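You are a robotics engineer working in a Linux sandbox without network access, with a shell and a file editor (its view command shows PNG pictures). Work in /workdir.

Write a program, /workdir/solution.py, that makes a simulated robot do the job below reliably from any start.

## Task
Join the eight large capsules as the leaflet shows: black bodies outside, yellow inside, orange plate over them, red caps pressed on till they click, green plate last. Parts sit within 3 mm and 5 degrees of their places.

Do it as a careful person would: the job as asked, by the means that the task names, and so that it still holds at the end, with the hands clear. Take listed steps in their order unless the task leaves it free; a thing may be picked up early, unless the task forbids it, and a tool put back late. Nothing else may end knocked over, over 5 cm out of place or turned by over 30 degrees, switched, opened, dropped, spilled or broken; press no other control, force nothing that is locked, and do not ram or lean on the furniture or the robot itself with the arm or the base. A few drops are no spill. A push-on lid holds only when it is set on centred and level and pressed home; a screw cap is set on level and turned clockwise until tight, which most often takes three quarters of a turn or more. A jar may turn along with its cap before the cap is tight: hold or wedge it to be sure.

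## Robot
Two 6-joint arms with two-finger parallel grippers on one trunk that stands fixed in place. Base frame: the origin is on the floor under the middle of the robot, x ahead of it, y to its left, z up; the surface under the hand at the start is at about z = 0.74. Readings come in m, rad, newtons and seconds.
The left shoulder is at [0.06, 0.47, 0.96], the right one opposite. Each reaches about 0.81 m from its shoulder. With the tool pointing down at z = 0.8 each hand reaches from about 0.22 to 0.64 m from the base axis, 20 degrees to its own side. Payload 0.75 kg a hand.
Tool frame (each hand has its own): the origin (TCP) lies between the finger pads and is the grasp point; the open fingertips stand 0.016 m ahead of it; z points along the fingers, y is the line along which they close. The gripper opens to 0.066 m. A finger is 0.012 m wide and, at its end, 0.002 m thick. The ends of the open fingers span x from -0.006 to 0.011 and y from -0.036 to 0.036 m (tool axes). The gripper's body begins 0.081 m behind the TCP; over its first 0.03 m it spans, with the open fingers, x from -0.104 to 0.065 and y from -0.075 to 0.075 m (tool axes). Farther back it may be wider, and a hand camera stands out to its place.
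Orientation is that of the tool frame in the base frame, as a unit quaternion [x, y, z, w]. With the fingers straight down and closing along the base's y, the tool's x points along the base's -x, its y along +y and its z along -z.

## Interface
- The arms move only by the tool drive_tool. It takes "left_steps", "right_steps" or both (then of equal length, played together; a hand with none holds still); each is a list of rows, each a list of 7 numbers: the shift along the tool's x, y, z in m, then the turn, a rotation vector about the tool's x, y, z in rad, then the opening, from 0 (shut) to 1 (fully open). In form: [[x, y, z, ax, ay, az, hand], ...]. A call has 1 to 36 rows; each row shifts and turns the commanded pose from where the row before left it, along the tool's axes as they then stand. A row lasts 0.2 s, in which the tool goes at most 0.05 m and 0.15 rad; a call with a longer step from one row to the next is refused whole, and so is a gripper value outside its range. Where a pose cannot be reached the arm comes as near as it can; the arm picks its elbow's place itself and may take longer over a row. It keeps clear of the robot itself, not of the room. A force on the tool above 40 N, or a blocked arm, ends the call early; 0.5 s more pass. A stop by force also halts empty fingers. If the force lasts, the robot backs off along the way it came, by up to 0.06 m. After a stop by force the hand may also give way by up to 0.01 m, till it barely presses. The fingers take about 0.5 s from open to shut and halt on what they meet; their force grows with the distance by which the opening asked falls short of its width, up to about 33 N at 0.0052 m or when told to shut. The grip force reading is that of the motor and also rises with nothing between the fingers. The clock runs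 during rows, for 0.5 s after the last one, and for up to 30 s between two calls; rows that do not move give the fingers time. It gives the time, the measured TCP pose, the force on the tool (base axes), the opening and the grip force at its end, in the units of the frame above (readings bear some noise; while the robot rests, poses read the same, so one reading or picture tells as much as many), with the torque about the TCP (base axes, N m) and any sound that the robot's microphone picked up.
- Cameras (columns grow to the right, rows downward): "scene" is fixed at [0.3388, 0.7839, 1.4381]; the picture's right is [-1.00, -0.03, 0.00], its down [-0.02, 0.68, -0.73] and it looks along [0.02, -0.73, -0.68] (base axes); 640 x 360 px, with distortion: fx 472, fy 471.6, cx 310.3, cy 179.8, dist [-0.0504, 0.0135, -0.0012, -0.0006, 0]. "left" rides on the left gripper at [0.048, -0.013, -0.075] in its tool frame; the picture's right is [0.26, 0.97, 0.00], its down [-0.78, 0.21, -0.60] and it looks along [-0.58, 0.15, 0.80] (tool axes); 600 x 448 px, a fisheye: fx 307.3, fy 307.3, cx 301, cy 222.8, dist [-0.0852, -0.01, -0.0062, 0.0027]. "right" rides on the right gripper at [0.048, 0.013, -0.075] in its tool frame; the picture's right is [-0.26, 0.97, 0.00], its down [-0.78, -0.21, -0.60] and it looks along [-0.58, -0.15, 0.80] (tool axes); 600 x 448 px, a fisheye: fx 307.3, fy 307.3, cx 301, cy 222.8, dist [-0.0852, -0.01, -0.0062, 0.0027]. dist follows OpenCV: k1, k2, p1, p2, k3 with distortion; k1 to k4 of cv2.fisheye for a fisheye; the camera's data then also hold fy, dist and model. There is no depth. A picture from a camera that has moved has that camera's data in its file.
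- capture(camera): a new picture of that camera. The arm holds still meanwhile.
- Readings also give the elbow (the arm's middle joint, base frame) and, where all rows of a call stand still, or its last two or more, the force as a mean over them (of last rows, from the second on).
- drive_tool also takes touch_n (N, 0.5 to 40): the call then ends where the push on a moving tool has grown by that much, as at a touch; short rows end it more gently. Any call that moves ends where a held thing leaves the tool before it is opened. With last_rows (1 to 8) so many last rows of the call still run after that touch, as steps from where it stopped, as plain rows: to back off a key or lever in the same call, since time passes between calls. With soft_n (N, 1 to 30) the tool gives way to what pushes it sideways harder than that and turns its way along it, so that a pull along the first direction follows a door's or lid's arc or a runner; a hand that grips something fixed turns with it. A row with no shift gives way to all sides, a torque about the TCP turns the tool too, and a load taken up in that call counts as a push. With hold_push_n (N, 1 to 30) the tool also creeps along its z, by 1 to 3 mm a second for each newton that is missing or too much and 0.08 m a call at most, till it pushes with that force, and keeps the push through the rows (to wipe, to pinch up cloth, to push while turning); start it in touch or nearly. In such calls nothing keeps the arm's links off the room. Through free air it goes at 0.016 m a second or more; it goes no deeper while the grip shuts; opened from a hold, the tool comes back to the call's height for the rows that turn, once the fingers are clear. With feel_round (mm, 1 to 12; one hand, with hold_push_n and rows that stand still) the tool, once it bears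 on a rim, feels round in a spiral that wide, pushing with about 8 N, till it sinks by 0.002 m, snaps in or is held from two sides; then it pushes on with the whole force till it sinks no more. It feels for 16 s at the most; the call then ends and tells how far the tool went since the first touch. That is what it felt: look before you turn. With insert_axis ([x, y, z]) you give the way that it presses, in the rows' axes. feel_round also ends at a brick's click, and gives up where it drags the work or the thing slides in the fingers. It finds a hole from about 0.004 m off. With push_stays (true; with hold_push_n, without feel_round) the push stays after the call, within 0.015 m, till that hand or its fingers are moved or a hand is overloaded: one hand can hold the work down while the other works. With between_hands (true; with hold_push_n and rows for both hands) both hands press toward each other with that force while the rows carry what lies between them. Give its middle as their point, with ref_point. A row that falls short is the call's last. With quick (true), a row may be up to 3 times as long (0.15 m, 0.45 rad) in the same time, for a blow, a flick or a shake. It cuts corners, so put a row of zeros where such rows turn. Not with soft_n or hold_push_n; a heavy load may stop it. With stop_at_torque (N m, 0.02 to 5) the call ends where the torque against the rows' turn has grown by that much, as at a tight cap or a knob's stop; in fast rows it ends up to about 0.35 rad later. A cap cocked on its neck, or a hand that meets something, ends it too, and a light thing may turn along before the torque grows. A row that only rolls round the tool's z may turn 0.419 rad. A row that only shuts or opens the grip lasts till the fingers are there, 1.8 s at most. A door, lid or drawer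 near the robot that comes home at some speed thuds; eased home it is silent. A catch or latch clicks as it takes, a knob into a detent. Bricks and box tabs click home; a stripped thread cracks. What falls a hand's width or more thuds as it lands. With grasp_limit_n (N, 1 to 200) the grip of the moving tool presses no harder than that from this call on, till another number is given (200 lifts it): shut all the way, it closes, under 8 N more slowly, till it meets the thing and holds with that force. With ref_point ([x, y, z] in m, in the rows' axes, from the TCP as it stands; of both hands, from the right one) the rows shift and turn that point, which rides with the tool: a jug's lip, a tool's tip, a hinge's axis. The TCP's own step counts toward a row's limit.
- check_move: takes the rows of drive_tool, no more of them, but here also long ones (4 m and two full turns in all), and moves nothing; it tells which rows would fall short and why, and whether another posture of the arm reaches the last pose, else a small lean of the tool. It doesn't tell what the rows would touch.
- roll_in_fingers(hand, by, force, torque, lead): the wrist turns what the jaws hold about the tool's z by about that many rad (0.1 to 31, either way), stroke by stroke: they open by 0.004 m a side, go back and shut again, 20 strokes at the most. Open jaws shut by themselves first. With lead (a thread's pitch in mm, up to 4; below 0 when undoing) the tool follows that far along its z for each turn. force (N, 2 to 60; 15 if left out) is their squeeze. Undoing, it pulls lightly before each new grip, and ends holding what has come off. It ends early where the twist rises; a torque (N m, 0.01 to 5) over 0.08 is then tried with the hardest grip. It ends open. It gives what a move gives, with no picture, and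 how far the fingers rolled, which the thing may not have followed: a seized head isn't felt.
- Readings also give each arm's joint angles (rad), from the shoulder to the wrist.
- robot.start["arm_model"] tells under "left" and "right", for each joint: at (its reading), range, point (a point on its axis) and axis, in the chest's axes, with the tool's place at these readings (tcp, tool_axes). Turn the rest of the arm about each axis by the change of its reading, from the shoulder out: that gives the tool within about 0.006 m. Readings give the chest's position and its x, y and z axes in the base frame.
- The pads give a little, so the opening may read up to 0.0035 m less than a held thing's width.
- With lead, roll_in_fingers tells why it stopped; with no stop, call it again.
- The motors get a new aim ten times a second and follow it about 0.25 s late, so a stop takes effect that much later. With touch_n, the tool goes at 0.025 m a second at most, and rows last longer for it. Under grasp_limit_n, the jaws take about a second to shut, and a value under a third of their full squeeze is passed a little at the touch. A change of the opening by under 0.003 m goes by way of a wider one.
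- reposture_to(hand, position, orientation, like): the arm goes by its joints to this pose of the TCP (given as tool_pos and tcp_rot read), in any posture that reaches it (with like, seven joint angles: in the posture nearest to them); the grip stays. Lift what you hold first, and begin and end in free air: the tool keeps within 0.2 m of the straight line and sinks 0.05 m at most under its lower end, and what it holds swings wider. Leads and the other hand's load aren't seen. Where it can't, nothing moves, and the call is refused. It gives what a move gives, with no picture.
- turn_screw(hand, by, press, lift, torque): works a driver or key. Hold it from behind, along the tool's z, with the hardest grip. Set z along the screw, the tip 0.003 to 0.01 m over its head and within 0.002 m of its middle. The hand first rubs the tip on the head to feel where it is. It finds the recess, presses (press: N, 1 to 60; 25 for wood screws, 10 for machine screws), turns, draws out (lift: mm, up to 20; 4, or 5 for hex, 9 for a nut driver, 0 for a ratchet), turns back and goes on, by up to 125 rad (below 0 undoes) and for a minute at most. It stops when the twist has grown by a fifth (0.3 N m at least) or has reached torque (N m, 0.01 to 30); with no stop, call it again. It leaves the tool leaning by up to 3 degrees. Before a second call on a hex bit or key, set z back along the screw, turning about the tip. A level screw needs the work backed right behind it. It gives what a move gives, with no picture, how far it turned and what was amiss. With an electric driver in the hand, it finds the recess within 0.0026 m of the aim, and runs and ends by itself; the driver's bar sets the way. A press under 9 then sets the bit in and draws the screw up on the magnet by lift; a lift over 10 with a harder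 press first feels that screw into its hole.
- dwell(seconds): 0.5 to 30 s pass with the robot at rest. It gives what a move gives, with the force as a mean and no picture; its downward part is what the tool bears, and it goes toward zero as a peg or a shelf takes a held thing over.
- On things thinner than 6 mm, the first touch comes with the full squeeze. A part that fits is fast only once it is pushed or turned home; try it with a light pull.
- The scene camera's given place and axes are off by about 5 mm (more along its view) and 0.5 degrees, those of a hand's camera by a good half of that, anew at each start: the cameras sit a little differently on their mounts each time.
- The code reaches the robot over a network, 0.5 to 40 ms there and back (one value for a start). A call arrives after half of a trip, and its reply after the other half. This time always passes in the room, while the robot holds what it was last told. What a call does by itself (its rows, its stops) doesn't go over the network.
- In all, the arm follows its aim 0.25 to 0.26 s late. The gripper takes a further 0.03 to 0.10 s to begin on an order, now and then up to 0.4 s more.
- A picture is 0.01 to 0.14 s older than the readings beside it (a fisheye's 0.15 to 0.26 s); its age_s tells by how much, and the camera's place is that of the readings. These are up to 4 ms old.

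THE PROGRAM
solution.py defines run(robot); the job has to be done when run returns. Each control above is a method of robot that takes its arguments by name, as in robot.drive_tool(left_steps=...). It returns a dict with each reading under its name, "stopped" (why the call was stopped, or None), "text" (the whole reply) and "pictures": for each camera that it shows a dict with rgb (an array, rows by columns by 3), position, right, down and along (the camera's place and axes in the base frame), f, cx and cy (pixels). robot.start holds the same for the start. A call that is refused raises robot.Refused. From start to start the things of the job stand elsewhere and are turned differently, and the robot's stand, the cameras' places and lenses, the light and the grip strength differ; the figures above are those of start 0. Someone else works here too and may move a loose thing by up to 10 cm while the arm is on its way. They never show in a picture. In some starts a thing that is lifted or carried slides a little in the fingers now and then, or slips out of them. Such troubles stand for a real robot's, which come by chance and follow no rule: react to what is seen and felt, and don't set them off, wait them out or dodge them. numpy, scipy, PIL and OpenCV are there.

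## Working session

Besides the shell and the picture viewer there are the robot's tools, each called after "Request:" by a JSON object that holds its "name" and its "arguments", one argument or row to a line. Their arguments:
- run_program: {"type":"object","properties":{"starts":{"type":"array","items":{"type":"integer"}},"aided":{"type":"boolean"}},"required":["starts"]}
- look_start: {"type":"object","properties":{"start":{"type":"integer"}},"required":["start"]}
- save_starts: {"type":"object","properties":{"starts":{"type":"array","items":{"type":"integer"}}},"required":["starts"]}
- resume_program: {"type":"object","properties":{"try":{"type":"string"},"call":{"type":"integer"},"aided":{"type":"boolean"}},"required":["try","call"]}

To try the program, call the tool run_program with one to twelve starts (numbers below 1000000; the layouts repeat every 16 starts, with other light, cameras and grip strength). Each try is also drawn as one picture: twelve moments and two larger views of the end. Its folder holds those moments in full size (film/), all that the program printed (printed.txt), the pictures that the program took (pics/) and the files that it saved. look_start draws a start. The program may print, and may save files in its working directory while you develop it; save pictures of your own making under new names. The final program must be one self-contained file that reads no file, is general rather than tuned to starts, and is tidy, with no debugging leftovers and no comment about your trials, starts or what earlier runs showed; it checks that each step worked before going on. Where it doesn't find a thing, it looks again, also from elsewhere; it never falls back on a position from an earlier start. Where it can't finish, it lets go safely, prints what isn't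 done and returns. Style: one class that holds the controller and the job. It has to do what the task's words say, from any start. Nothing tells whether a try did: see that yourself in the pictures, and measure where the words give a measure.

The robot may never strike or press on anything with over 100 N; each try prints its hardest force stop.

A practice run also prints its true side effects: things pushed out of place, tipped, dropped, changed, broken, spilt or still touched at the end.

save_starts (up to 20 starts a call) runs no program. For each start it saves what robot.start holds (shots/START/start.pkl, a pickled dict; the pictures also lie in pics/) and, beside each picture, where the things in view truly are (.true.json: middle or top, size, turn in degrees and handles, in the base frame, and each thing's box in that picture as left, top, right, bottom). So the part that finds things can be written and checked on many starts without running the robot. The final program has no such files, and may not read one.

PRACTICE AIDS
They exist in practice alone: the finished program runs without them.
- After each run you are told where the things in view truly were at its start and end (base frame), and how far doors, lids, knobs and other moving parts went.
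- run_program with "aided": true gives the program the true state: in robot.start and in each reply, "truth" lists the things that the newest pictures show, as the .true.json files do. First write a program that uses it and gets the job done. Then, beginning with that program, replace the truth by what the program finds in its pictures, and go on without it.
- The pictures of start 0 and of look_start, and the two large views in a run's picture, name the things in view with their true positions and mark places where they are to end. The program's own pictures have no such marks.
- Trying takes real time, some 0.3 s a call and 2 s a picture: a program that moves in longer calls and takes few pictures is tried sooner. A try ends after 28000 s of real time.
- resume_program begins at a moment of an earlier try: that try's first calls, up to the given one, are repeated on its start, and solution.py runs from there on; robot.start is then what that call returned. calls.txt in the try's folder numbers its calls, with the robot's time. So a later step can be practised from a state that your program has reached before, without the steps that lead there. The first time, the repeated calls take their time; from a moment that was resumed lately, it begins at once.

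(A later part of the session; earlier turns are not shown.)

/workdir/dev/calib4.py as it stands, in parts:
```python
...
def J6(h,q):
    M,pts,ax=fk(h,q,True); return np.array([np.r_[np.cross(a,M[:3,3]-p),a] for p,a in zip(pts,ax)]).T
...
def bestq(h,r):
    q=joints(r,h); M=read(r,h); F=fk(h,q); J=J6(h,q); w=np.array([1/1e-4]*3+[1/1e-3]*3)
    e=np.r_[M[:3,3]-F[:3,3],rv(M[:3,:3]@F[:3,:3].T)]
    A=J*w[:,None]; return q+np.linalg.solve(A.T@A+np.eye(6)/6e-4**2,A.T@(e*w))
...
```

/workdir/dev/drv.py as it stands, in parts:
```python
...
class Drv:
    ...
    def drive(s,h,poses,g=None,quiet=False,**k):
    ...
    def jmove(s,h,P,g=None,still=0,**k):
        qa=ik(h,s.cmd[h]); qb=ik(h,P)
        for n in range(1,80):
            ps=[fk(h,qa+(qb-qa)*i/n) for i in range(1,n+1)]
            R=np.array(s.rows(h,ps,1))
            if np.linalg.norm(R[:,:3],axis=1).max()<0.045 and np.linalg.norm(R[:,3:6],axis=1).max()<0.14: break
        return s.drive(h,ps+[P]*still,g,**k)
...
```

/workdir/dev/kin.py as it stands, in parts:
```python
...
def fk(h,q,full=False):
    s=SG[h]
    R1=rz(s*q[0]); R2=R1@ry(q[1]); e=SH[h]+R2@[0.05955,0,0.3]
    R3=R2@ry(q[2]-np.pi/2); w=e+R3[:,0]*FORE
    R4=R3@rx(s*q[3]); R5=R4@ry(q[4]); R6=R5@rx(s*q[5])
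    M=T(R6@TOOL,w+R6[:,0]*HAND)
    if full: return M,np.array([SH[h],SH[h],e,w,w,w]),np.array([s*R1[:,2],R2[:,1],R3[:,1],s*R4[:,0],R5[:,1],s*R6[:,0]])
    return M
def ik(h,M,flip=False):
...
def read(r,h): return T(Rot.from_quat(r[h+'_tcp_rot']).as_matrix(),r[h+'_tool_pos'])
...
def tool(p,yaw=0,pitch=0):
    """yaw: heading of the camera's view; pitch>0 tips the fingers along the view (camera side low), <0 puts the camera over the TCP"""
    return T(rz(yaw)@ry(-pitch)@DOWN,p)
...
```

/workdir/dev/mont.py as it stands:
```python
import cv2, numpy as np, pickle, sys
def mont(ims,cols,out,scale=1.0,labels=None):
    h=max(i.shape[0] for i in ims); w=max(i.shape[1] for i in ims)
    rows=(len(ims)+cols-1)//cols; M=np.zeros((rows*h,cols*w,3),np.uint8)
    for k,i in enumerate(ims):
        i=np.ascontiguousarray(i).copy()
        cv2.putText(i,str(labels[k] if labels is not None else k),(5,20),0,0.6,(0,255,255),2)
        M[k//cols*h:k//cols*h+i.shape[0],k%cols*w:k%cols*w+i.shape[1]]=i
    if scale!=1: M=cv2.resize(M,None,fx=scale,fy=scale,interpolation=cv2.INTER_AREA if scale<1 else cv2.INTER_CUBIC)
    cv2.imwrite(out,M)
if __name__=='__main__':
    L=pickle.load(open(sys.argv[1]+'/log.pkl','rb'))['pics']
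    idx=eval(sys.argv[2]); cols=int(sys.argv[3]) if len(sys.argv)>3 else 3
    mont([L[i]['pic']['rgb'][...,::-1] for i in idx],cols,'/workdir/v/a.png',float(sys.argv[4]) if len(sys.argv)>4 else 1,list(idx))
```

View /workdir/v/a.png

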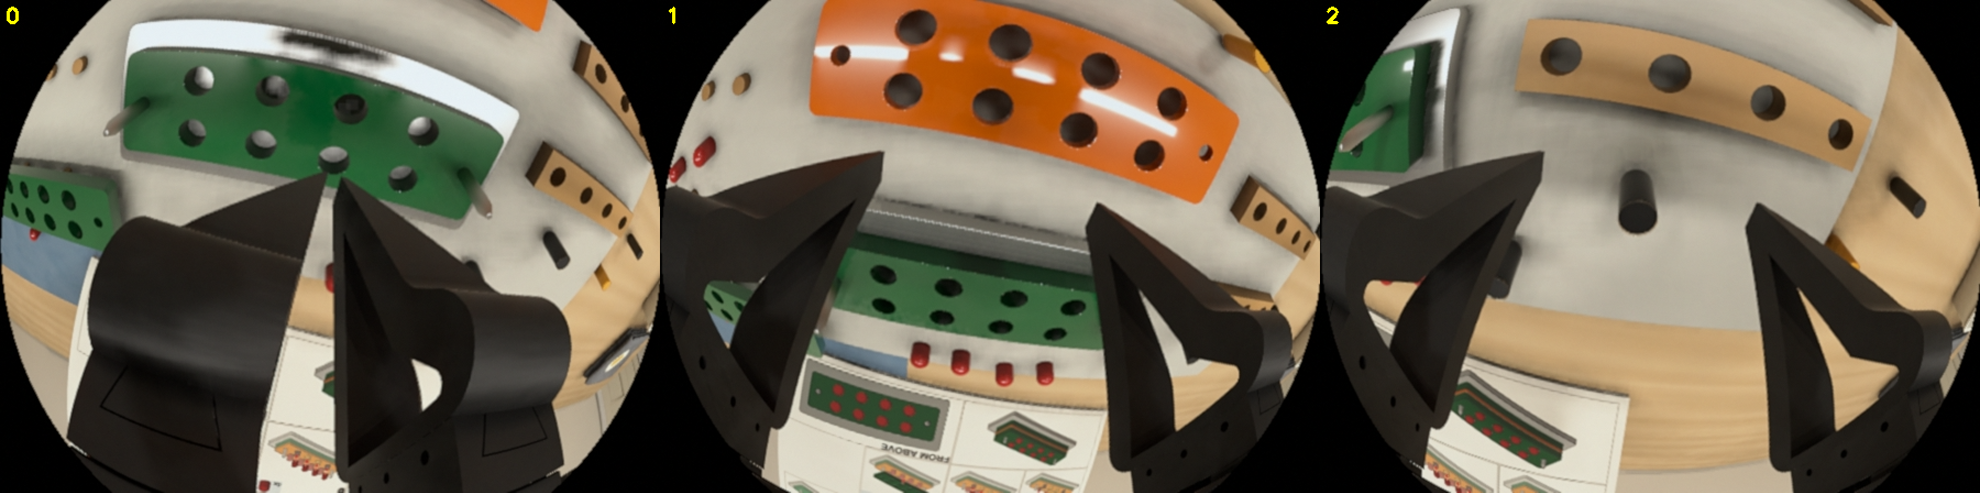

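```bash
cd /workdir/dev; python3 -c "
from calib4 import *
L=pickle.load(open('../runs/003_start0/log.pkl','rb'))['log']; h='left'
pq=pc=None
for hh,C,r in L[4:44]:
    q=bestq(h,r); qc=ik(h,C)
    if pq is not None: print('%5.1f'%r['time'],'dcmd',((qc-pc)*1e3).round(1),'dq',((q-pq)*1e3).round(1),'lead',((qc-q)*1e3).round(1))
    pq,pc=q,qc
print(len(L))
"; python3 calib1.py | head -12 | tail -3; python3 calib2.py
```

```text
  7.1 dcmd [0. 0. 0. 0. 0. 0.] dq [-0.   0.1 -0.3 -0.  -0.2 -0. ] lead [ -5.8  -5.8  -1.1  13.2  -2.2 -12.6]
  7.8 dcmd [0. 0. 0. 0. 0. 0.] dq [-0.1  0.4 -1.  -0.   0.6 -0. ] lead [ -5.7  -6.2  -0.1  13.3  -2.9 -12.6]
  8.7 dcmd [-3.1  4.2 -7.5  0.8  3.2 -3.5] dq [-0.9  2.  -5.  -0.4  1.  -3.1] lead [ -7.9  -3.9  -2.6  14.5  -0.7 -13. ]
  9.6 dcmd [-3.1  4.3 -7.5  0.8  3.2 -3.5] dq [-4.7  2.1 -5.8  0.5  4.  -5. ] lead [ -6.3  -1.8  -4.3  14.7  -1.6 -11.5]
 10.5 dcmd [-3.1  4.3 -7.6  0.8  3.2 -3.5] dq [-3.2  2.4 -9.   0.   6.1 -3.9] lead [ -6.2   0.1  -2.9  15.4  -4.4 -11.1]
 11.4 dcmd [-3.1  4.4 -7.7  0.7  3.3 -3.5] dq [-4.3  4.  -6.6  0.   1.2 -4.8] lead [-5.   0.5 -4.  16.2 -2.4 -9.8]
 12.3 dcmd [ 3.1 -4.4  7.7 -0.7 -3.3  3.5] dq [-0.   1.4 -3.4 -0.   0.1 -0. ] lead [-2.  -5.3  7.1 15.4 -5.8 -6.3]
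 13.2 dcmd [ 3.1 -4.3  7.6 -0.8 -3.2  3.5] dq [ 0.4  0.2  5.  -0.1 -4.3 -0.3] lead [ 0.7 -9.8  9.6 14.8 -4.8 -2.5]
 14.2 dcmd [ 3.1 -4.3  7.5 -0.8 -3.2  3.5] dq [ 0.1 -0.3  2.   0.  -0.2  0. ] lead [  3.8 -13.8  15.1  14.   -7.7   1. ]
 15.1 dcmd [ 3.1 -4.2  7.5 -0.8 -3.2  3.5] dq [ 2.1 -0.  12.2  0.1 -4.5  4.2] lead [  4.8 -18.1  10.4  13.2  -6.4   0.3]
 16.0 dcmd [ 3.1 -4.2  7.4 -0.8 -3.1  3.5] dq [ 3.3 -0.3  5.3 -0.3 -0.5  4.6] lead [  4.6 -22.   12.5  12.7  -9.   -0.8]
 16.9 dcmd [ 3.2 -4.2  7.3 -0.8 -3.1  3.6] dq [ 3.8 -2.1  3.9 -1.5 -1.7  3.4] lead [  4.  -24.1  15.9  13.5 -10.4  -0.6]
 17.8 dcmd [ 3.2 -4.1  7.2 -0.8 -3.   3.6] dq [ 3.5 -5.1 10.7  0.1 -2.9  3.9] lead [  3.7 -23.1  12.4  12.6 -10.5  -0.9]
 18.7 dcmd [ 3.2 -4.1  7.2 -0.8 -3.   3.6] dq [ 4.1 -2.   7.2 -1.5 -4.1  3. ] lead [  2.9 -25.2  12.4  13.3  -9.4  -0.3]
 19.6 dcmd [-3.2  4.1 -7.2  0.8  3.  -3.6] dq [ 0.  -0.5  0.7  0.  -0.1  0. ] lead [ -0.4 -20.6   4.6  14.1  -6.3  -4. ]
 20.5 dcmd [-3.2  4.1 -7.2  0.8  3.  -3.6] dq [-0.6 -0.6 -0.8 -0.8  5.6 -0.1] lead [ -3.  -15.8  -1.9  15.7  -8.9  -7.4]
 21.4 dcmd [-3.2  4.2 -7.3  0.8  3.1 -3.6] dq [-0.1 -0.8 -4.1  0.1  1.4 -0.1] lead [ -6.  -10.9  -5.1  16.3  -7.2 -11. ]
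 22.3 dcmd [-3.1  4.2 -7.4  0.8  3.1 -3.5] dq [ -3.9   0.3 -10.2   0.4   3.7  -4.3] lead [ -5.3  -7.   -2.3  16.7  -7.8 -10.2]
 23.2 dcmd [-2.6 -5.1  9.   0.6 -3.9 -2.8] dq [-1.9  0.1 -0.3 -0.1 -2.2 -2. ] lead [ -6.  -12.2   7.   17.3  -9.5 -11. ]
 24.1 dcmd [-2.6 -5.1  8.9  0.6 -3.9 -2.8] dq [-3.1 -0.2  1.   2.1 -3.2 -3.2] lead [ -5.5 -17.1  15.   15.7 -10.2 -10.5]
 25.1 dcmd [-2.6 -5.1  8.9  0.6 -3.8 -2.8] dq [ 0.2 -0.1 11.1 -0.7 -6.7 -0.5] lead [ -8.3 -22.1  12.7  17.   -7.3 -12.8]
 26.0 dcmd [-2.6 -5.   8.8  0.6 -3.8 -2.8] dq [-5.3 -4.2  9.6  0.2 -1.4 -4.9] lead [ -5.6 -22.9  12.   17.3  -9.7 -10.8]
 26.9 dcmd [ 2.6  5.  -8.8 -0.6  3.8  2.8] dq [ 0.2 -0.3 -0.   0.1  1.8  0. ] lead [ -3.2 -17.6   3.2  16.7  -7.7  -8. ]
 27.8 dcmd [ 2.6  5.1 -8.9 -0.6  3.8  2.8] dq [-0.1  0.3 -2.7  0.1  4.3 -0.1] lead [ -0.4 -12.9  -2.9  16.   -8.2  -5.1]
 28.7 dcmd [ 2.6  5.1 -8.9 -0.6  3.9  2.8] dq [ 0.2 -0.2 -4.9 -0.1  2.1  0.5] lead [ 2.  -7.5 -7.  15.5 -6.4 -2.8]
 29.6 dcmd [ 2.6  5.1 -9.  -0.6  3.9  2.8] dq [ 0.4  0.2 -2.6 -0.   0.   0.8] lead [  4.2  -2.6 -13.5  15.   -2.5  -0.9]
 30.5 dcmd [ 2.6  5.2 -9.1 -0.5  4.   2.7] dq [  2.5  -0.4 -15.5   0.1   7.2   1.8] lead [ 4.3  3.  -7.  14.4 -5.8  0. ]
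 31.4 dcmd [ 2.5  5.2 -9.2 -0.5  4.   2.7] dq [  3.7   5.7 -10.5  -0.3   2.8   3.2] lead [ 3.1  2.5 -5.8 14.2 -4.6 -0.4]
 32.3 dcmd [ 2.5  5.3 -9.3 -0.5  4.1  2.7] dq [  1.1   7.2 -15.5  -0.2   7.5   1.7] lead [ 4.6  0.6  0.4 13.8 -8.   0.5]
 33.2 dcmd [ 2.5  5.3 -9.4 -0.5  4.1  2.7] dq [ 4.5  5.6 -9.6  0.6  5.6  4.1] lead [ 2.6  0.2  0.7 12.7 -9.5 -0.9]
 34.1 dcmd [-2.5 -5.3  9.4  0.5 -4.1 -2.7] dq [ 0.3  0.8 -0.9 -0.6 -2.1  0.1] lead [ -0.2  -5.9  10.9  13.8 -11.5  -3.7]
 35.0 dcmd [-2.5 -5.3  9.3  0.5 -4.1 -2.7] dq [ 0.2 -0.1  6.6  0.3 -5.2  0.1] lead [ -2.9 -11.1  13.6  14.  -10.4  -6.4]
 36.0 dcmd [-2.5 -5.2  9.2  0.5 -4.  -2.7] dq [-0.2 -0.1  8.6  0.3 -3.7  0.1] lead [ -5.3 -16.2  14.1  14.2 -10.7  -9.3]
 36.9 dcmd [-2.6 -5.2  9.1  0.5 -4.  -2.7] dq [-2.9 -0.  12.5 -0.6 -6.4 -2.6] lead [ -4.9 -21.4  10.7  15.4  -8.3  -9.4]
 37.8 dcmd [ 0.  -2.5 -2.8  0.1  5.2 -0.1] dq [-0.1 -0.6  0.8 -0.   0.1 -0. ] lead [ -4.8 -23.2   7.1  15.5  -3.1  -9.5]
 38.7 dcmd [ 0.  -2.4 -2.8  0.1  5.3 -0.1] dq [-0.1 -1.8 -0.5  0.6  4.8  0.4] lead [ -4.7 -23.9   4.7  14.9  -2.6 -10. ]
 39.6 dcmd [ 0.  -2.4 -2.9  0.1  5.3 -0.1] dq [-0.7 -3.8  0.9 -0.1  8.4 -2.2] lead [ -4.1 -22.5   1.   15.   -5.8  -8. ]
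 40.5 dcmd [ 0.  -2.4 -2.9  0.1  5.3 -0.1] dq [-0.5 -1.6 -0.5 -0.   5.8 -1.7] lead [ -3.5 -23.2  -1.5  15.2  -6.3  -6.4]
 41.4 dcmd [ 0.   2.4  2.9 -0.1 -5.3  0.1] dq [-0.1 -0.2 -0.3 -0.2 -0.4 -0. ] lead [ -3.4 -20.7   1.8  15.3 -11.2  -6.3]
79
0.7 245.37902362043133
{'bx0': -194.36, 'bx1': 124.22, 'by': 314.45, 'bz': 752.0, 'rx0': -20.02, 'rx1': -110.03, 'ry': 220.25, 'rp': 40.04, 'rhx': 15.02, 'rhy': 76.21, 'rz': 766.23, 'rr': 7.41, 'px0': -19.88, 'px1': -109.95, 'py': -220.06, 'pp': 40.02, 'pz': 759.0, 'pr': 6.1, 'sx': 44.79, 'sy': 109.9, 'sz': 763.82, 'gx': 28.92, 'gy': 98.04, 'gz': 777.89, 'hx': 13.98, 'hp': 36.03, 'hr': 7.59, 'ox': -125.0, 'oz': 770.0, 'ohx': 28.87, 'ohy': 97.83, 'ohr': 7.84, 'opy': 84.07, 'opr': 4.45, 'cx': 90.05, 'cy': -213.17, 'cz': 777.23, 'chr': 8.69, 'chx': 28.8, 'chy': 97.82, 'cpr': 4.09}
1 left 209 397 [ 3.2   2.57 -2.43] [ 3.67 -0.66 -1.51]
left off+mount rms [0.98 0.99 0.96] [0.14 0.09 0.19] 
  off deg [ 0.93  0.78 -1.58 -3.72  2.46  0.91] mount [-1.31  0.91  3.85] [ 0.19 -0.26 -0.07] 
  grav mrad/Nm [ 0. -0. -0.  0. -0.  0.] play mrad [-0. -0. -0. -0.  0. -0.]
left +grav rms [1.02 0.9  0.79] [0.1  0.12 0.16] 
  off deg [ 0.92  1.33 -0.66 -3.69  2.44  0.87] mount [-1.01  1.15  2.91] [ 0.23 -0.27 -0.05] 
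  grav mrad/Nm [ 0.   -0.86 -5.27 -2.13  1.25  0.3 ] play mrad [-0. -0. -0. -0. -0. -0.]
left +play rms [0.89 0.76 0.77] [0.11 0.12 0.16] 
  off deg [ 0.91  1.29 -0.22 -3.64  2.39  0.88] mount [-0.89  1.37  2.7 ] [ 0.23 -0.24 -0.04] 
  grav mrad/Nm [ 0.   -0.61 -7.75  1.96  4.31  0.21] play mrad [-0.98 -0.35 -1.33 -1.3  -1.05 -0.71]
right off+mount rms [0.4  0.57 0.67] [0.09 0.07 0.09] 
  off deg [ 0.16  0.32 -0.82 -1.11  1.52 -2.15] mount [-1.92  1.02  0.14] [ 0.1  -0.27 -0.05] 
  grav mrad/Nm [ 0. -0. -0.  0. -0. -0.] play mrad [-0. -0. -0.  0.  0.  0.]
right +grav rms [0.31 0.55 0.4 ] [0.07 0.1  0.09] 
  off deg [ 0.15  0.84 -0.47 -1.09  1.45 -2.19] mount [-1.64  0.79 -0.66] [ 0.08 -0.25 -0.04] 
  grav mrad/Nm [ 0.   -0.85 -2.21  1.94  5.66 -0.11] play mrad [-0.  0. -0.  0. -0.  0.]
right +play rms [0.34 0.54 0.39] [0.07 0.1  0.09] 
  off deg [ 0.15  0.84 -0.45 -1.08  1.46 -2.19] mount [-1.65  0.77 -0.61] [ 0.09 -0.25 -0.04] 
  grav mrad/Nm [ 0.   -0.86 -2.32  2.39  3.77 -0.12] play mrad [-0.16  0.07 -0.03  0.1  -0.51  0.19]
```

```bash
cd /workdir; cat > solution.py <<'EOF'
import sys; sys.path.insert(0,'/workdir/dev')
from drv import *
from calib4 import bestq,J6
np.set_printoptions(suppress=True,linewidth=200,precision=1)
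def run(robot):
    d=Drv(robot); h='left'
    d.jmove('right',tool([0.2,-0.62,1.0],-0.8),quiet=True)
    out={}
    def send(qs):
        d.drive(h,[fk(h,q) for q in qs],quiet=True); return bestq(h,d.r)
    for name,P in (('far',tool([0.47,0.0,0.86],-0.84+np.pi,-0.45)),('near',tool([0.4,0.25,0.83],-0.57+np.pi,-0.45))):
        print(name,ik(h,P))
        d.jmove(h,P,quiet=True); q0=ik(h,P); U=P.copy(); U[2,3]+=0.012; qu=ik(h,U); dq=q0-qu; print('dq',dq*1e3)
        s=np.where(dq>=0,1,-1)
        for n,amp in ((1,0.04),(3,0.04),(6,0.04),(3,0.06)):
            print('approach rows',n,'amp',amp)
            for k in range(7):
                qt=q0+s*0.001*max(0,k-2)
                q=send([qt-s*amp]*3+[qt-s*amp*(1-(i+1)/n) for i in range(n)])
                print('  ',(q-q0)*1e3,(qt-q)*1e3)
        mid=np.array([0,-0.011,0.004,0,-0.006,0])
        for sg in (1,-1):
            print('pulse',sg)
            for A in (4,6,8,10,12,14,16,18,20,23,26,30):
                c=q+mid; w=np.array([0.5,1.2,1.1,1.2,0.6,0.6])
                q2=send([c,c+sg*A*1e-3*w,c]); print('  ',A,(q2-q)*1e3); q=q2
        print('dither')
        for k in range(6):
            c=q0+0.001*k; w=np.array([0.5,1.2,1.1,1.2,0.6,0.6])
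            q=send([c+w*(-1)**i*0.03*(1-i/16) for i in range(17)]); print('  ',(q-q0)*1e3,(c-q)*1e3)
EOF
```

```text
(no output)
```

Request:
{"name": "run_program", "arguments": {
  "starts": [0],
  "aided": true
}}

```text
start 0: the program crashed; ended at 45 s after 24 calls; force stops 0; side effects: none; picture: runs/006_start0/film.png
truly, at the start (base frame, m): large charcoal capsule body middle [0.464, 0.371, 0.757], turned 73.0 degrees; large turmeric capsule body middle [0.247, 0.027, 0.757], turned -11.0 degrees; large turmeric capsule body middle [0.278, 0.096, 0.769], turned -41.0 degrees; large charcoal capsule body middle [0.501, 0.209, 0.769], turned -117.0 degrees; large charcoal capsule body middle [0.338, 0.333, 0.757], turned 119.0 degrees; large turmeric capsule body middle [0.258, 0.229, 0.757], turned 29.0 degrees; large turmeric capsule body middle [0.518, 0.335, 0.757], turned 127.0 degrees; large charcoal capsule body middle [0.548, 0.153, 0.769], turned -35.0 degrees; large middle plate middle [0.345, 0.01, 0.767], turned -90.0 degrees; large capping plate middle [0.56, -0.203, 0.77], turned -90.0 degrees; large red cap middle [0.626, -0.261, 0.75], turned 163.0 degrees; large red cap middle [0.421, -0.246, 0.762], turned 117.0 degrees; large red cap middle [0.404, -0.192, 0.762], turned 146.0 degrees; large red cap middle [0.58, 0.057, 0.762], turned 12.0 degrees; large red cap middle [0.568, 0.016, 0.762], turned -108.0 degrees; large red cap middle [0.571, 0.092, 0.762], turned -118.0 degrees
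truly, at the end (base frame, m): large charcoal capsule body middle [0.464, 0.371, 0.757], turned 73.0 degrees; large turmeric capsule body middle [0.247, 0.027, 0.757], turned -11.0 degrees; large turmeric capsule body middle [0.278, 0.096, 0.769], turned -41.0 degrees; large charcoal capsule body middle [0.501, 0.209, 0.769], turned -117.0 degrees; large charcoal capsule body middle [0.338, 0.333, 0.757], turned 119.0 degrees; large turmeric capsule body middle [0.258, 0.229, 0.757], turned 29.0 degrees; large turmeric capsule body middle [0.518, 0.335, 0.757], turned 127.0 degrees; large charcoal capsule body middle [0.548, 0.153, 0.769], turned -35.0 degrees; large middle plate middle [0.345, 0.01, 0.767], turned -90.0 degrees; large capping plate middle [0.56, -0.203, 0.77], turned -90.0 degrees; large red cap middle [0.626, -0.261, 0.75], turned 163.0 degrees; large red cap middle [0.421, -0.246, 0.762], turned 117.0 degrees; large red cap middle [0.404, -0.192, 0.762], turned 146.0 degrees; large red cap middle [0.506, -0.346, 0.75], turned 20.0 degrees; large red cap middle [0.58, 0.057, 0.762], turned 12.0 degrees; large red cap middle [0.568, 0.016, 0.762], turned -108.0 degrees
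-62. ]
   [-44.5 -59.7 -78.5  -9.9  75.5  60.8] [ 46.5  61.7  80.5   7.9 -77.5 -58.8]
   [-43.6 -58.4 -79.7  -7.7  76.5  60. ] [ 46.6  61.4  82.7   4.7 -79.5 -57. ]
   [-59.8 -59.5 -84.2  -7.8  97.5  62.9] [  63.8   63.5   88.2    3.8 -101.5  -58.9]
approach rows 3 amp 0.04
   [ -91.7  -93.5 -123.9   11.8  132.5   58.4] [  91.7   93.5  123.9  -11.8 -132.5  -58.4]
   [-115.8 -119.5 -150.1   20.1  155.2   60.7] [ 115.8  119.5  150.1  -20.1 -155.2  -60.7]
   [-117.  -143.2 -153.6   24.1  148.2   61.6] [ 117.   143.2  153.6  -24.1 -148.2  -61.6]
   [-113.7 -154.7 -126.    18.1  135.5   62.7] [ 114.7  155.7  127.   -19.1 -136.5  -61.7]
   [-112.  -153.6 -150.3   14.7  152.8   68.3] [ 114.   155.6  152.3  -16.7 -154.8  -66.3]
   [-110.5 -157.7 -137.7   18.4  141.2   66.9] [ 113.5  160.7  140.7  -21.4 -144.2  -63.9]
   [-113.4 -156.4 -139.5   16.7  139.8   67.3] [ 117.4  160.4  143.5  -20.7 -143.8  -63.3]
approach rows 6 amp 0.04
   [-113.5 -155.8 -152.3   16.8  151.9   65.3] [ 113.5  155.8  152.3  -16.8 -151.9  -65.3]
   [-114.7 -155.3 -144.6   19.5  143.3   63.3] [ 114.7  155.3  144.6  -19.5 -143.3  -63.3]
   [-115.  -156.  -147.3   12.7  145.8   66.8] [ 115.   156.   147.3  -12.7 -145.8  -66.8]
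   [-118.8 -157.  -143.    25.4  142.7   62.9] [ 119.8  158.   144.   -26.4 -143.7  -61.9]
   [-112.9 -157.1 -148.2   14.9  147.7   67.1] [ 114.9  159.1  150.2  -16.9 -149.7  -65.1]
   [-111.5 -156.1 -132.4   18.5  139.7   61.1] [ 114.5  159.1  135.4  -21.5 -142.7  -58.1]
   [-110.8 -156.7 -135.9   13.1  142.6   68.3] [ 114.8  160.7  139.9  -17.1 -146.6  -64.3]
approach rows 3 amp 0.06
Traceback (most recent call last):
  File "solution.py", line 19, in run
    q=send([qt-s*amp]*3+[qt-s*amp*(1-(i+1)/n) for i in range(n)])
  File "solution.py", line 10, in send
    d.drive(h,[fk(h,q) for q in qs],quiet=True); return bestq(h,d.r)
    ~~~~~~~^^^^^^^^^^^^^^^^^^^^^^^^^^^^^^^^^^^^
  File "/workdir/dev/drv.py", line 19, in drive
    r=s.robot.drive_tool(**{h+'_steps':s.rows(h,ps,s.g[h])},**k); s.r=r; s.cmd[h]=ps[-1]
Refused: row 1 steps farther than a row can; nothing moved
```

```bash
cd /workdir; head -14 runs/006_start0/printed.txt; cut -c1-420 runs/006_start0/calls.txt | sed -n 1,8p
```

```text
far [ 0.9  0.8  1.1 -0.   0.8 -3.1]
dq [  0.   14.8  14.2  -0.3 -29.    0.4]
approach rows 1 amp 0.04
   [-18.1 -20.9  -3.  -21.   30.8  63.5] [ 18.1  20.9   3.   21.  -30.8 -63.5]
   [-23.4 -51.4 -13.8 -14.6  28.2  61. ] [ 23.4  51.4  13.8  14.6 -28.2 -61. ]
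   [-42.5 -52.6 -39.9 -11.1  57.1  60.1] [ 42.5  52.6  39.9  11.1 -57.1 -60.1]
   [-43.6 -71.  -32.7  -9.3  52.   63. ] [ 44.6  72.   33.7   8.3 -53.  -62. ]
   [-44.5 -59.7 -78.5  -9.9  75.5  60.8] [ 46.5  61.7  80.5   7.9 -77.5 -58.8]
   [-43.6 -58.4 -79.7  -7.7  76.5  60. ] [ 46.6  61.4  82.7   4.7 -79.5 -57. ]
   [-59.8 -59.5 -84.2  -7.8  97.5  62.9] [  63.8   63.5   88.2    3.8 -101.5  -58.9]
approach rows 3 amp 0.04
   [ -91.7  -93.5 -123.9   11.8  132.5   58.4] [  91.7   93.5  123.9  -11.8 -132.5  -58.4]
   [-115.8 -119.5 -150.1   20.1  155.2   60.7] [ 115.8  119.5  150.1  -20.1 -155.2  -60.7]
   [-117.  -143.2 -153.6   24.1  148.2   61.6] [ 117.   143.2  153.6  -24.1 -148.2  -61.6]
1 4.6 s drive_tool
2 11.2 s drive_tool
3 12.1 s drive_tool
4 13.4 s drive_tool
5 14.1 s drive_tool
6 15.5 s drive_tool
7 16.8 s drive_tool
8 18.1 s drive_tool
```

```bash
cd /workdir; sed -i 's/-0.84+np.pi,-0.45/-0.84+np.pi+0.35,-0.45/; s/-0.57+np.pi,-0.45/-0.57+np.pi+0.5,-0.45/' solution.py; cd dev; python3 -c "
from kin import *
print(ik('left',tool([0.47,0.0,0.86],-0.84+np.pi+0.35,-0.45)),ik('left',tool([0.4,0.25,0.83],-0.57+np.pi+0.5,-0.45)))"
```

```text
[ 0.91033698  0.79765152  1.06763831 -0.23345947  0.87451853 -2.60760336] [ 0.70122418  0.25588704  2.16468718 -0.66010111  0.43190964 -1.94540024]
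```

Request:
{"name": "run_program", "arguments": {
  "starts": [0],
  "aided": true
}}

```text
start 0: the program crashed; ended at 48 s after 24 calls; force stops 0; side effects: none; picture: runs/007_start0/film.png
truly, at the start (base frame, m): large charcoal capsule body middle [0.464, 0.371, 0.757], turned 73.0 degrees; large turmeric capsule body middle [0.247, 0.027, 0.757], turned -11.0 degrees; large turmeric capsule body middle [0.278, 0.096, 0.769], turned -41.0 degrees; large charcoal capsule body middle [0.501, 0.209, 0.769], turned -117.0 degrees; large charcoal capsule body middle [0.338, 0.333, 0.757], turned 119.0 degrees; large turmeric capsule body middle [0.258, 0.229, 0.757], turned 29.0 degrees; large turmeric capsule body middle [0.518, 0.335, 0.757], turned 127.0 degrees; large charcoal capsule body middle [0.548, 0.153, 0.769], turned -35.0 degrees; large middle plate middle [0.345, 0.01, 0.767], turned -90.0 degrees; large capping plate middle [0.56, -0.203, 0.77], turned -90.0 degrees; large red cap middle [0.626, -0.261, 0.75], turned 163.0 degrees; large red cap middle [0.421, -0.246, 0.762], turned 117.0 degrees; large red cap middle [0.404, -0.192, 0.762], turned 146.0 degrees; large red cap middle [0.58, 0.057, 0.762], turned 12.0 degrees; large red cap middle [0.568, 0.016, 0.762], turned -108.0 degrees; large red cap middle [0.571, 0.092, 0.762], turned -118.0 degrees
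truly, at the end (base frame, m): large charcoal capsule body middle [0.464, 0.371, 0.757], turned 73.0 degrees; large turmeric capsule body middle [0.247, 0.027, 0.757], turned -11.0 degrees; large turmeric capsule body middle [0.278, 0.096, 0.769], turned -41.0 degrees; large charcoal capsule body middle [0.501, 0.209, 0.769], turned -117.0 degrees; large charcoal capsule body middle [0.338, 0.333, 0.757], turned 119.0 degrees; large turmeric capsule body middle [0.258, 0.229, 0.757], turned 29.0 degrees; large turmeric capsule body middle [0.518, 0.335, 0.757], turned 127.0 degrees; large charcoal capsule body middle [0.548, 0.153, 0.769], turned -35.0 degrees; large middle plate middle [0.345, 0.01, 0.767], turned -90.0 degrees; large capping plate middle [0.56, -0.203, 0.77], turned -90.0 degrees; large red cap middle [0.626, -0.261, 0.75], turned 163.0 degrees; large red cap middle [0.404, -0.192, 0.762], turned 146.0 degrees; large red cap middle [0.506, -0.346, 0.75], turned 20.0 degrees; large red cap middle [0.58, 0.057, 0.762], turned 12.0 degrees; large red cap middle [0.568, 0.016, 0.762], turned -108.0 degrees; large red cap middle [0.571, 0.092, 0.762], turned -118.0 degrees
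7.7 -9.2 -3.4 -0.1] [ 0.4  9.8 -7.7  9.2  3.4  0.1]
   [-2.1 -8.9  2.4 -2.1 -0.4 -2.8] [ 2.1  8.9 -2.4  2.1  0.4  2.8]
   [  1.1   5.5 -20.1  -7.1   7.1  -3. ] [-1.1 -5.5 20.1  7.1 -7.1  3. ]
   [-0.5  0.5  7.3 -9.2 -7.4  1.7] [ 1.5  0.5 -6.3  8.2  6.4 -0.7]
   [ -2.5  11.2 -28.8  -3.4   8.9 -10.6] [  4.5  -9.2  30.8   1.4 -10.9  12.6]
   [  0.7  14.2 -34.9  -7.2  13.4  -5.3] [  2.3 -11.2  37.9   4.2 -16.4   8.3]
   [  1.7   8.5 -21.6  -9.6   9.5  -5.1] [  2.3  -4.5  25.6   5.6 -13.5   9.1]
approach rows 3 amp 0.04
   [ -1.1   4.1 -16.7 -10.3   8.2   3.8] [ 1.1 -4.1 16.7 10.3 -8.2 -3.8]
   [ -2.7  -0.2 -13.9  -2.3   8.6  -5.3] [ 2.7  0.2 13.9  2.3 -8.6  5.3]
   [ -1.4   3.4 -20.5  -5.9  13.8  -7.6] [  1.4  -3.4  20.5   5.9 -13.8   7.6]
   [-3.6 -6.4  4.1 -3.8 -1.6 -5.4] [ 4.6  7.4 -3.1  2.8  0.6  6.4]
   [-1.3 -3.3 -2.8 -7.5 -0.5 -0.3] [ 3.3  5.3  4.8  5.5 -1.5  2.3]
   [  1.2   3.3 -10.  -16.    5.2   3.7] [ 1.8 -0.3 13.  13.  -8.2 -0.7]
   [ -2.4   4.5 -14.2  -7.2   6.4  -3. ] [  6.4  -0.5  18.2   3.2 -10.4   7. ]
approach rows 6 amp 0.04
   [ -5.5  -2.6 -11.8  -3.1   5.2  -4.9] [ 5.5  2.6 11.8  3.1 -5.2  4.9]
   [ -1.9   1.  -17.3  -9.   10.1   3.8] [  1.9  -1.   17.3   9.  -10.1  -3.8]
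   [ -5.9  -2.5 -12.2  -5.3   8.6  -0.5] [ 5.9  2.5 12.2  5.3 -8.6  0.5]
   [ -4.6  -0.7 -13.8  -5.3   8.7  -5. ] [ 5.6  1.7 14.8  4.3 -9.7  6. ]
   [ -1.8  -3.3  -9.8 -12.7   6.3  -0.2] [ 3.8  5.3 11.8 10.7 -8.3  2.2]
   [ -1.5  -1.7  -4.9 -10.7   5.3   3.5] [ 4.5  4.7  7.9  7.7 -8.3 -0.5]
   [ -1.5  -1.5  -4.5 -12.4   5.6   1.7] [ 5.5  5.5  8.5  8.4 -9.6  2.3]
approach rows 3 amp 0.06
Traceback (most recent call last):
  File "solution.py", line 19, in run
    q=send([qt-s*amp]*3+[qt-s*amp*(1-(i+1)/n) for i in range(n)])
  File "solution.py", line 10, in send
    d.drive(h,[fk(h,q) for q in qs],quiet=True); return bestq(h,d.r)
    ~~~~~~~^^^^^^^^^^^^^^^^^^^^^^^^^^^^^^^^^^^^
  File "/workdir/dev/drv.py", line 19, in drive
    r=s.robot.drive_tool(**{h+'_steps':s.rows(h,ps,s.g[h])},**k); s.r=r; s.cmd[h]=ps[-1]
Refused: row 1 steps farther than a row can; nothing moved
```

```bash
cd /workdir; cat > solution.py <<'EOF'
import sys; sys.path.insert(0,'/workdir/dev')
from drv import *
from calib4 import bestq,J6
np.set_printoptions(suppress=True,linewidth=200,precision=1)
def run(robot):
    d=Drv(robot); h='left'
    d.jmove('right',tool([0.2,-0.62,1.0],-0.8),quiet=True)
    out=[]
    def send(tag,qs):
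        d.drive(h,[fk(h,q) for q in qs],quiet=True); q=bestq(h,d.r); out.append((name,tag,np.array(qs),q,d.r['time'])); return q
    for name,P in (('far',tool([0.47,0.0,0.86],-0.84+np.pi+0.35,-0.45)),('near',tool([0.42,0.18,0.83],-0.68+np.pi+0.4,-0.35))):
        d.jmove(h,P,quiet=True); q0=ik(h,P); U=P.copy(); U[2,3]+=0.012; qu=ik(h,U); dq=q0-qu
        s=np.where(dq>=0,1,-1)
        for n,amp in ((4,0.04),(10,0.04),(25,0.04)):
            for k in range(6):
                send('up',[q0-s*amp*(i+1)/3 for i in range(3)])
                send('down%d'%n,[q0-s*amp*(1-(i+1)/n) for i in range(n)])
                send('still',[q0]*2)
        for k in range(6):
            send('up',[q0-s*amp*(i+1)/3 for i in range(3)])
            send('ease',[q0-s*amp*(1-(i+1)/12)**2 for i in range(12)])
        mid=np.array([0,-0.011,0.004,0,-0.006,0]); q=out[-1][3]; w=np.array([0.5,1.2,1.1,1.2,0.6,0.6])
        for sg in (1,-1):
            for A in (4,6,8,10,12,14,16,18,20,23,26,30):
                c=q+mid; q=send('pulse%d'%(sg*A),[c,c+sg*A*1e-3*w,c])
        send('up',[q+(q0-q)*(i+1)/3 for i in range(3)])
        for k in range(8):
            q=send('dither',[q0+w*(-1)**i*0.022*(1-i/20) for i in range(21)])
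    pickle.dump(out,open('log.pkl','wb'))
EOF
```

```text
(no output)
```

Request:
{"name": "run_program", "arguments": {
  "starts": [0],
  "aided": true
}}

```text
start 0: the program crashed; ended at 156 s after 94 calls; force stops 0; side effects: none; picture: runs/008_start0/film.png
truly, at the start (base frame, m): large charcoal capsule body middle [0.464, 0.371, 0.757], turned 73.0 degrees; large turmeric capsule body middle [0.247, 0.027, 0.757], turned -11.0 degrees; large turmeric capsule body middle [0.278, 0.096, 0.769], turned -41.0 degrees; large charcoal capsule body middle [0.501, 0.209, 0.769], turned -117.0 degrees; large charcoal capsule body middle [0.338, 0.333, 0.757], turned 119.0 degrees; large turmeric capsule body middle [0.258, 0.229, 0.757], turned 29.0 degrees; large turmeric capsule body middle [0.518, 0.335, 0.757], turned 127.0 degrees; large charcoal capsule body middle [0.548, 0.153, 0.769], turned -35.0 degrees; large middle plate middle [0.345, 0.01, 0.767], turned -90.0 degrees; large capping plate middle [0.56, -0.203, 0.77], turned -90.0 degrees; large red cap middle [0.626, -0.261, 0.75], turned 163.0 degrees; large red cap middle [0.421, -0.246, 0.762], turned 117.0 degrees; large red cap middle [0.404, -0.192, 0.762], turned 146.0 degrees; large red cap middle [0.58, 0.057, 0.762], turned 12.0 degrees; large red cap middle [0.568, 0.016, 0.762], turned -108.0 degrees; large red cap middle [0.571, 0.092, 0.762], turned -118.0 degrees
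truly, at the end (base frame, m): large charcoal capsule body middle [0.464, 0.371, 0.757], turned 73.0 degrees; large turmeric capsule body middle [0.247, 0.027, 0.757], turned -11.0 degrees; large turmeric capsule body middle [0.278, 0.096, 0.769], turned -41.0 degrees; large charcoal capsule body middle [0.501, 0.209, 0.769], turned -117.0 degrees; large charcoal capsule body middle [0.338, 0.333, 0.757], turned 119.0 degrees; large turmeric capsule body middle [0.258, 0.229, 0.757], turned 29.0 degrees; large turmeric capsule body middle [0.518, 0.335, 0.757], turned 127.0 degrees; large charcoal capsule body middle [0.548, 0.153, 0.769], turned -35.0 degrees; large middle plate middle [0.345, 0.01, 0.767], turned -90.0 degrees; large capping plate middle [0.56, -0.203, 0.77], turned -90.0 degrees; large red cap middle [0.626, -0.261, 0.75], turned 163.0 degrees; large red cap middle [0.506, -0.346, 0.75], turned 20.0 degrees; large red cap middle [0.58, 0.057, 0.762], turned 12.0 degrees; large red cap middle [0.568, 0.016, 0.762], turned -108.0 degrees; large red cap middle [0.571, 0.092, 0.762], turned -118.0 degrees; large red cap middle [0.567, -0.018, 0.762], turned 16.0 degrees
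Traceback (most recent call last):
  File "solution.py", line 28, in run
    q=send('dither',[q0+w*(-1)**i*0.022*(1-i/20) for i in range(21)])
  File "solution.py", line 10, in send
    d.drive(h,[fk(h,q) for q in qs],quiet=True); q=bestq(h,d.r); out.append((name,tag,np.array(qs),q,d.r['time'])); return q
    ~~~~~~~^^^^^^^^^^^^^^^^^^^^^^^^^^^^^^^^^^^^
  File "/workdir/dev/drv.py", line 19, in drive
    r=s.robot.drive_tool(**{h+'_steps':s.rows(h,ps,s.g[h])},**k); s.r=r; s.cmd[h]=ps[-1]
Refused: row 2 steps farther than a row can; nothing moved
```

```bash
cd /workdir/dev; python3 -c "
from calib4 import *
np.set_printoptions(precision=1)
L=pickle.load(open('../runs/008_start0/log.pkl','rb')); h='left'
for name in ('far','near'):
  for tag in ('up','down4','down10','down25','still','ease','dither'):
    X=[(qs[-1]-q) for n,t,qs,q,_ in L if n==name and t==tag]; C=[fk(h,q)[:3,3]-fk(h,qs[-1])[:3,3] for n,t,qs,q,_ in L if n==name and t==tag]
    if tag=='up': X=X[:-1]; C=C[:-1]
    print(name,tag,'lead',np.mean(X,0)*1e3,'sd',np.std(X,0)*1e3,'cart',np.mean(C,0)*1e3,'sd',np.std(C,0)*1e3)
  print('creep',np.abs([L[i][3]-L[i-1][3] for i in range(1,len(L)) if L[i][1]=='still' and L[i][0]==name]).mean(0)*1e3)
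  for i in range(1,len(L)):
    if L[i][0]==name and L[i][1].startswith('pulse'): print(L[i][1],(L[i][3]-L[i-1][3])*1e3)
"
```

```text
Traceback (most recent call last):
  File "<string>", line 4, in <module>
    L=pickle.load(open('../runs/008_start0/log.pkl','rb')); h='left'
                  ~~~~^^^^^^^^^^^^^^^^^^^^^^^^^^^^^^^^^^^
FileNotFoundError: [Errno 2] No such file or directory: '../runs/008_start0/log.pkl'
```

```bash
cd /workdir; python3 - <<'EOF'
s=open('solution.py').read()
s=s.replace("q0+w*(-1)**i*0.022*(1-i/20)","q0+w*np.array([1,1,-1,1,1,1])*(-1)**i*0.022*(1-i/20)")
s=s.replace("out.append((name,tag,np.array(qs),q,d.r['time'])); return q","out.append((name,tag,np.array(qs),q,d.r['time'])); pickle.dump(out,open('log.pkl','wb')); return q")
open('solution.py','w').write(s)
EOF
cat > dev/fr1.py <<'EOF'
from calib4 import *
import sys
np.set_printoptions(precision=1)
L=pickle.load(open(sys.argv[1]+'/log.pkl','rb')); h='left'
for name in ('far','near'):
  for tag in ('up','down4','down10','down25','still','ease','dither'):
    X=[(qs[-1]-q) for n,t,qs,q,_ in L if n==name and t==tag]; C=[fk(h,q)[:3,3]-fk(h,qs[-1])[:3,3] for n,t,qs,q,_ in L if n==name and t==tag]
    if tag=='up': X=X[:-1]; C=C[:-1]
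    if X: print(name,tag,'lead',np.mean(X,0)*1e3,'sd',np.std(X,0)*1e3,'cart',np.mean(C,0)*1e3,'sd',np.std(C,0)*1e3)
  print('creep',np.abs([L[i][3]-L[i-1][3] for i in range(1,len(L)) if L[i][1]=='still' and L[i][0]==name]).mean(0)*1e3)
  for i in range(1,len(L)):
    if L[i][0]==name=='far' and L[i][1].startswith('pulse'): print(L[i][1],(L[i][3]-L[i-1][3])*1e3)
EOF
```

```text
(no output)
```

Request:
{"name": "run_program", "arguments": {
  "starts": [0],
  "aided": true
}}

```text
start 0: the program crashed; ended at 339 s after 193 calls; force stops 0; side effects: none; picture: runs/009_start0/film.png
truly, at the start (base frame, m): large charcoal capsule body middle [0.464, 0.371, 0.757], turned 73.0 degrees; large turmeric capsule body middle [0.247, 0.027, 0.757], turned -11.0 degrees; large turmeric capsule body middle [0.278, 0.096, 0.769], turned -41.0 degrees; large charcoal capsule body middle [0.501, 0.209, 0.769], turned -117.0 degrees; large charcoal capsule body middle [0.338, 0.333, 0.757], turned 119.0 degrees; large turmeric capsule body middle [0.258, 0.229, 0.757], turned 29.0 degrees; large turmeric capsule body middle [0.518, 0.335, 0.757], turned 127.0 degrees; large charcoal capsule body middle [0.548, 0.153, 0.769], turned -35.0 degrees; large middle plate middle [0.345, 0.01, 0.767], turned -90.0 degrees; large capping plate middle [0.56, -0.203, 0.77], turned -90.0 degrees; large red cap middle [0.626, -0.261, 0.75], turned 163.0 degrees; large red cap middle [0.421, -0.246, 0.762], turned 117.0 degrees; large red cap middle [0.404, -0.192, 0.762], turned 146.0 degrees; large red cap middle [0.58, 0.057, 0.762], turned 12.0 degrees; large red cap middle [0.568, 0.016, 0.762], turned -108.0 degrees; large red cap middle [0.571, 0.092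, 0.762], turned -118.0 degrees
truly, at the end (base frame, m): large charcoal capsule body middle [0.464, 0.371, 0.757], turned 73.0 degrees; large turmeric capsule body middle [0.247, 0.027, 0.757], turned -11.0 degrees; large turmeric capsule body middle [0.278, 0.096, 0.769], turned -41.0 degrees; large charcoal capsule body middle [0.501, 0.209, 0.769], turned -117.0 degrees; large charcoal capsule body middle [0.338, 0.333, 0.757], turned 119.0 degrees; large turmeric capsule body middle [0.258, 0.229, 0.757], turned 29.0 degrees; large turmeric capsule body middle [0.518, 0.335, 0.757], turned 127.0 degrees; large charcoal capsule body middle [0.548, 0.153, 0.769], turned -35.0 degrees; large middle plate middle [0.345, 0.01, 0.767], turned -90.0 degrees; large capping plate middle [0.56, -0.203, 0.77], turned -90.0 degrees; large red cap middle [0.626, -0.261, 0.75], turned 163.0 degrees; large red cap middle [0.421, -0.246, 0.762], turned 117.0 degrees; large red cap middle [0.404, -0.192, 0.762], turned 146.0 degrees; large red cap middle [0.506, -0.346, 0.75], turned 20.0 degrees; large red cap middle [0.58, 0.057, 0.762], turned 12.0 degrees; large red cap middle [0.568, 0.016, 0.762], turned -108.0 degrees
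Traceback (most recent call last):
  File "solution.py", line 26, in run
    send('up',[q+(q0-q)*(i+1)/3 for i in range(3)])
    ~~~~^^^^^^^^^^^^^^^^^^^^^^^^^^^^^^^^^^^^^^^^^^^
  File "solution.py", line 10, in send
    d.drive(h,[fk(h,q) for q in qs],quiet=True); q=bestq(h,d.r); out.append((name,tag,np.array(qs),q,d.r['time'])); pickle.dump(out,open('log.pkl','wb')); return q
    ~~~~~~~^^^^^^^^^^^^^^^^^^^^^^^^^^^^^^^^^^^^
  File "/workdir/dev/drv.py", line 19, in drive
    r=s.robot.drive_tool(**{h+'_steps':s.rows(h,ps,s.g[h])},**k); s.r=r; s.cmd[h]=ps[-1]
Refused: row 1 steps farther than a row can; nothing moved
```

```bash
cd /workdir/dev; python3 fr1.py ../runs/009_start0
```

```text
far up lead [ -2.2 -31.3  -4.7   7.5  -2.2  -1.7] sd [ 3.9  6.  17.   4.5 13.   6.2] cart [ -2.6   2.8 -21.3] sd [1.  2.1 2.3]
far down4 lead [ 3.6 -1.6 14.4  5.3 -6.9  3.1] sd [1.4 4.1 7.9 3.4 4.6 3.5] cart [4.  0.1 4. ] sd [0.5 1.  0.7]
far down10 lead [  3.1  -2.   18.8   3.6 -12.4   6. ] sd [1.  3.4 6.7 2.  4.5 1.4] cart [ 3.7 -0.2  4.9] sd [0.7 0.8 0.4]
far down25 lead [ 8.5  2.9 -4.2 -0.7  7.9  8.4] sd [ 2.1  4.4 10.6  3.2 11.   2.8] cart [4.1 2.8 0.8] sd [0.7 1.  1.7]
far still lead [ 4.8 -0.7  9.   3.6 -3.7  5.1] sd [ 3.   4.7 13.4  4.3 11.6  4.2] cart [3.8 1.1 2.7] sd [0.6 1.6 2. ]
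far ease lead [ 12.    7.1 -20.8  -1.4  17.9  10.2] sd [1.3 3.2 7.5 2.  5.9 2.1] cart [ 4.   5.8 -1.9] sd [0.9 1.3 1.9]
far dither lead [  4.9  -7.7 -21.7   3.2  17.6   4.8] sd [1.3 2.8 3.5 2.2 2.  1.7] cart [  0.1   4.7 -11.3] sd [1.1 0.8 2.2]
creep [0.2 0.5 0.7 1.1 0.6 1. ]
pulse4 [ -0.4   0.5  19.5  -2.1 -20.7  -3.2]
pulse6 [ -0.8   0.2  19.2  -1.5 -18.7   0.1]
pulse8 [ -0.3   0.3  15.7  -2.1 -16.3  -2.1]
pulse10 [ -0.7   0.4  16.7   1.9 -15.1  -1.7]
pulse12 [ -1.3   0.3  25.4   2.4 -14.   -1.6]
pulse14 [ -0.8  -0.1  25.7  -0.6 -15.8  -0.6]
pulse16 [ -1.    1.4  30.2  -1.8 -25.7  -0.8]
pulse18 [ -0.3  -0.1  22.1   0.2 -12.3  -5.9]
pulse20 [ -2.2   0.5  17.9  -2.  -21.2   0.2]
pulse23 [ -4.3  -2.4  19.    3.8 -24.7 -10.4]
pulse26 [ -2.9  -5.   14.1   1.6 -19.1   1.5]
pulse30 [ -4.5  -5.9  14.7   7.5 -20.8  -8.5]
pulse-4 [ -1.7  -3.    8.8  -2.3 -17.7  -4.3]
pulse-6 [ -4.6  -4.2  14.7  -3.5 -29.7  -6.7]
pulse-8 [ -2.   -1.7   8.6  -3.  -23.2  -4.9]
pulse-10 [ -5.7  -0.4   4.1   4.7 -14.7 -16.9]
pulse-12 [ -6.8   0.1   0.2  -9.2 -14.3  -7.3]
pulse-14 [ -9.   -0.4   8.4  -2.6 -22.5 -10.6]
pulse-16 [-10.9   0.3  -0.1  -5.6 -13.7  -8.6]
pulse-18 [-12.4  -0.3  -0.    3.9 -16.1 -20.5]
pulse-20 [-12.1  -0.3   0.    4.9 -13.9 -20.9]
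pulse-23 [-11.9  -3.8  18.5   0.1 -24.7 -19.9]
pulse-26 [-13.2 -10.6  18.5  -6.8 -24.5  -6.9]
pulse-30 [ -8.1  -9.7  11.4   1.8 -17.6 -12.3]
near up lead [  0.1 -19.5 -19.2  11.1  18.7  -4.7] sd [ 5.3  2.2  5.7 10.2  4.   9.9] cart [ -3.9   4.  -13.7] sd [1.2 1.9 1.2]
near down4 lead [12.5  3.2 -6.2  2.  16.4  5.3] sd [0.9 1.7 3.6 3.6 4.5 5.9] cart [4.  3.3 0.6] sd [0.6 0.5 0.9]
near down10 lead [12.7  3.2 -2.7  3.6 16.5  2.7] sd [1.  2.1 3.  2.2 2.9 3.9] cart [5.2 2.6 1.7] sd [0.4 0.4 0.5]
near down25 lead [  6.9   1.2   0.2  21.2  16.5 -12.5] sd [2.1 1.  0.9 7.8 3.  6.5] cart [5.6 1.  2. ] sd [0.2 0.4 0.5]
near still lead [10.5  2.1 -3.5  9.2 17.2 -1.7] sd [ 3.1  1.9  4.  10.2  4.   9.7] cart [4.8 2.3 1.1] sd [0.8 1.1 1. ]
near ease lead [  3.9   0.4  -0.1  31.6  17.9 -22. ] sd [1.6 1.4 1.6 4.6 3.  5.6] cart [5.6 0.4 1.9] sd [0.6 0.3 0.5]
creep [0.2 0.4 0.6 0.4 0.9 0.3]
```

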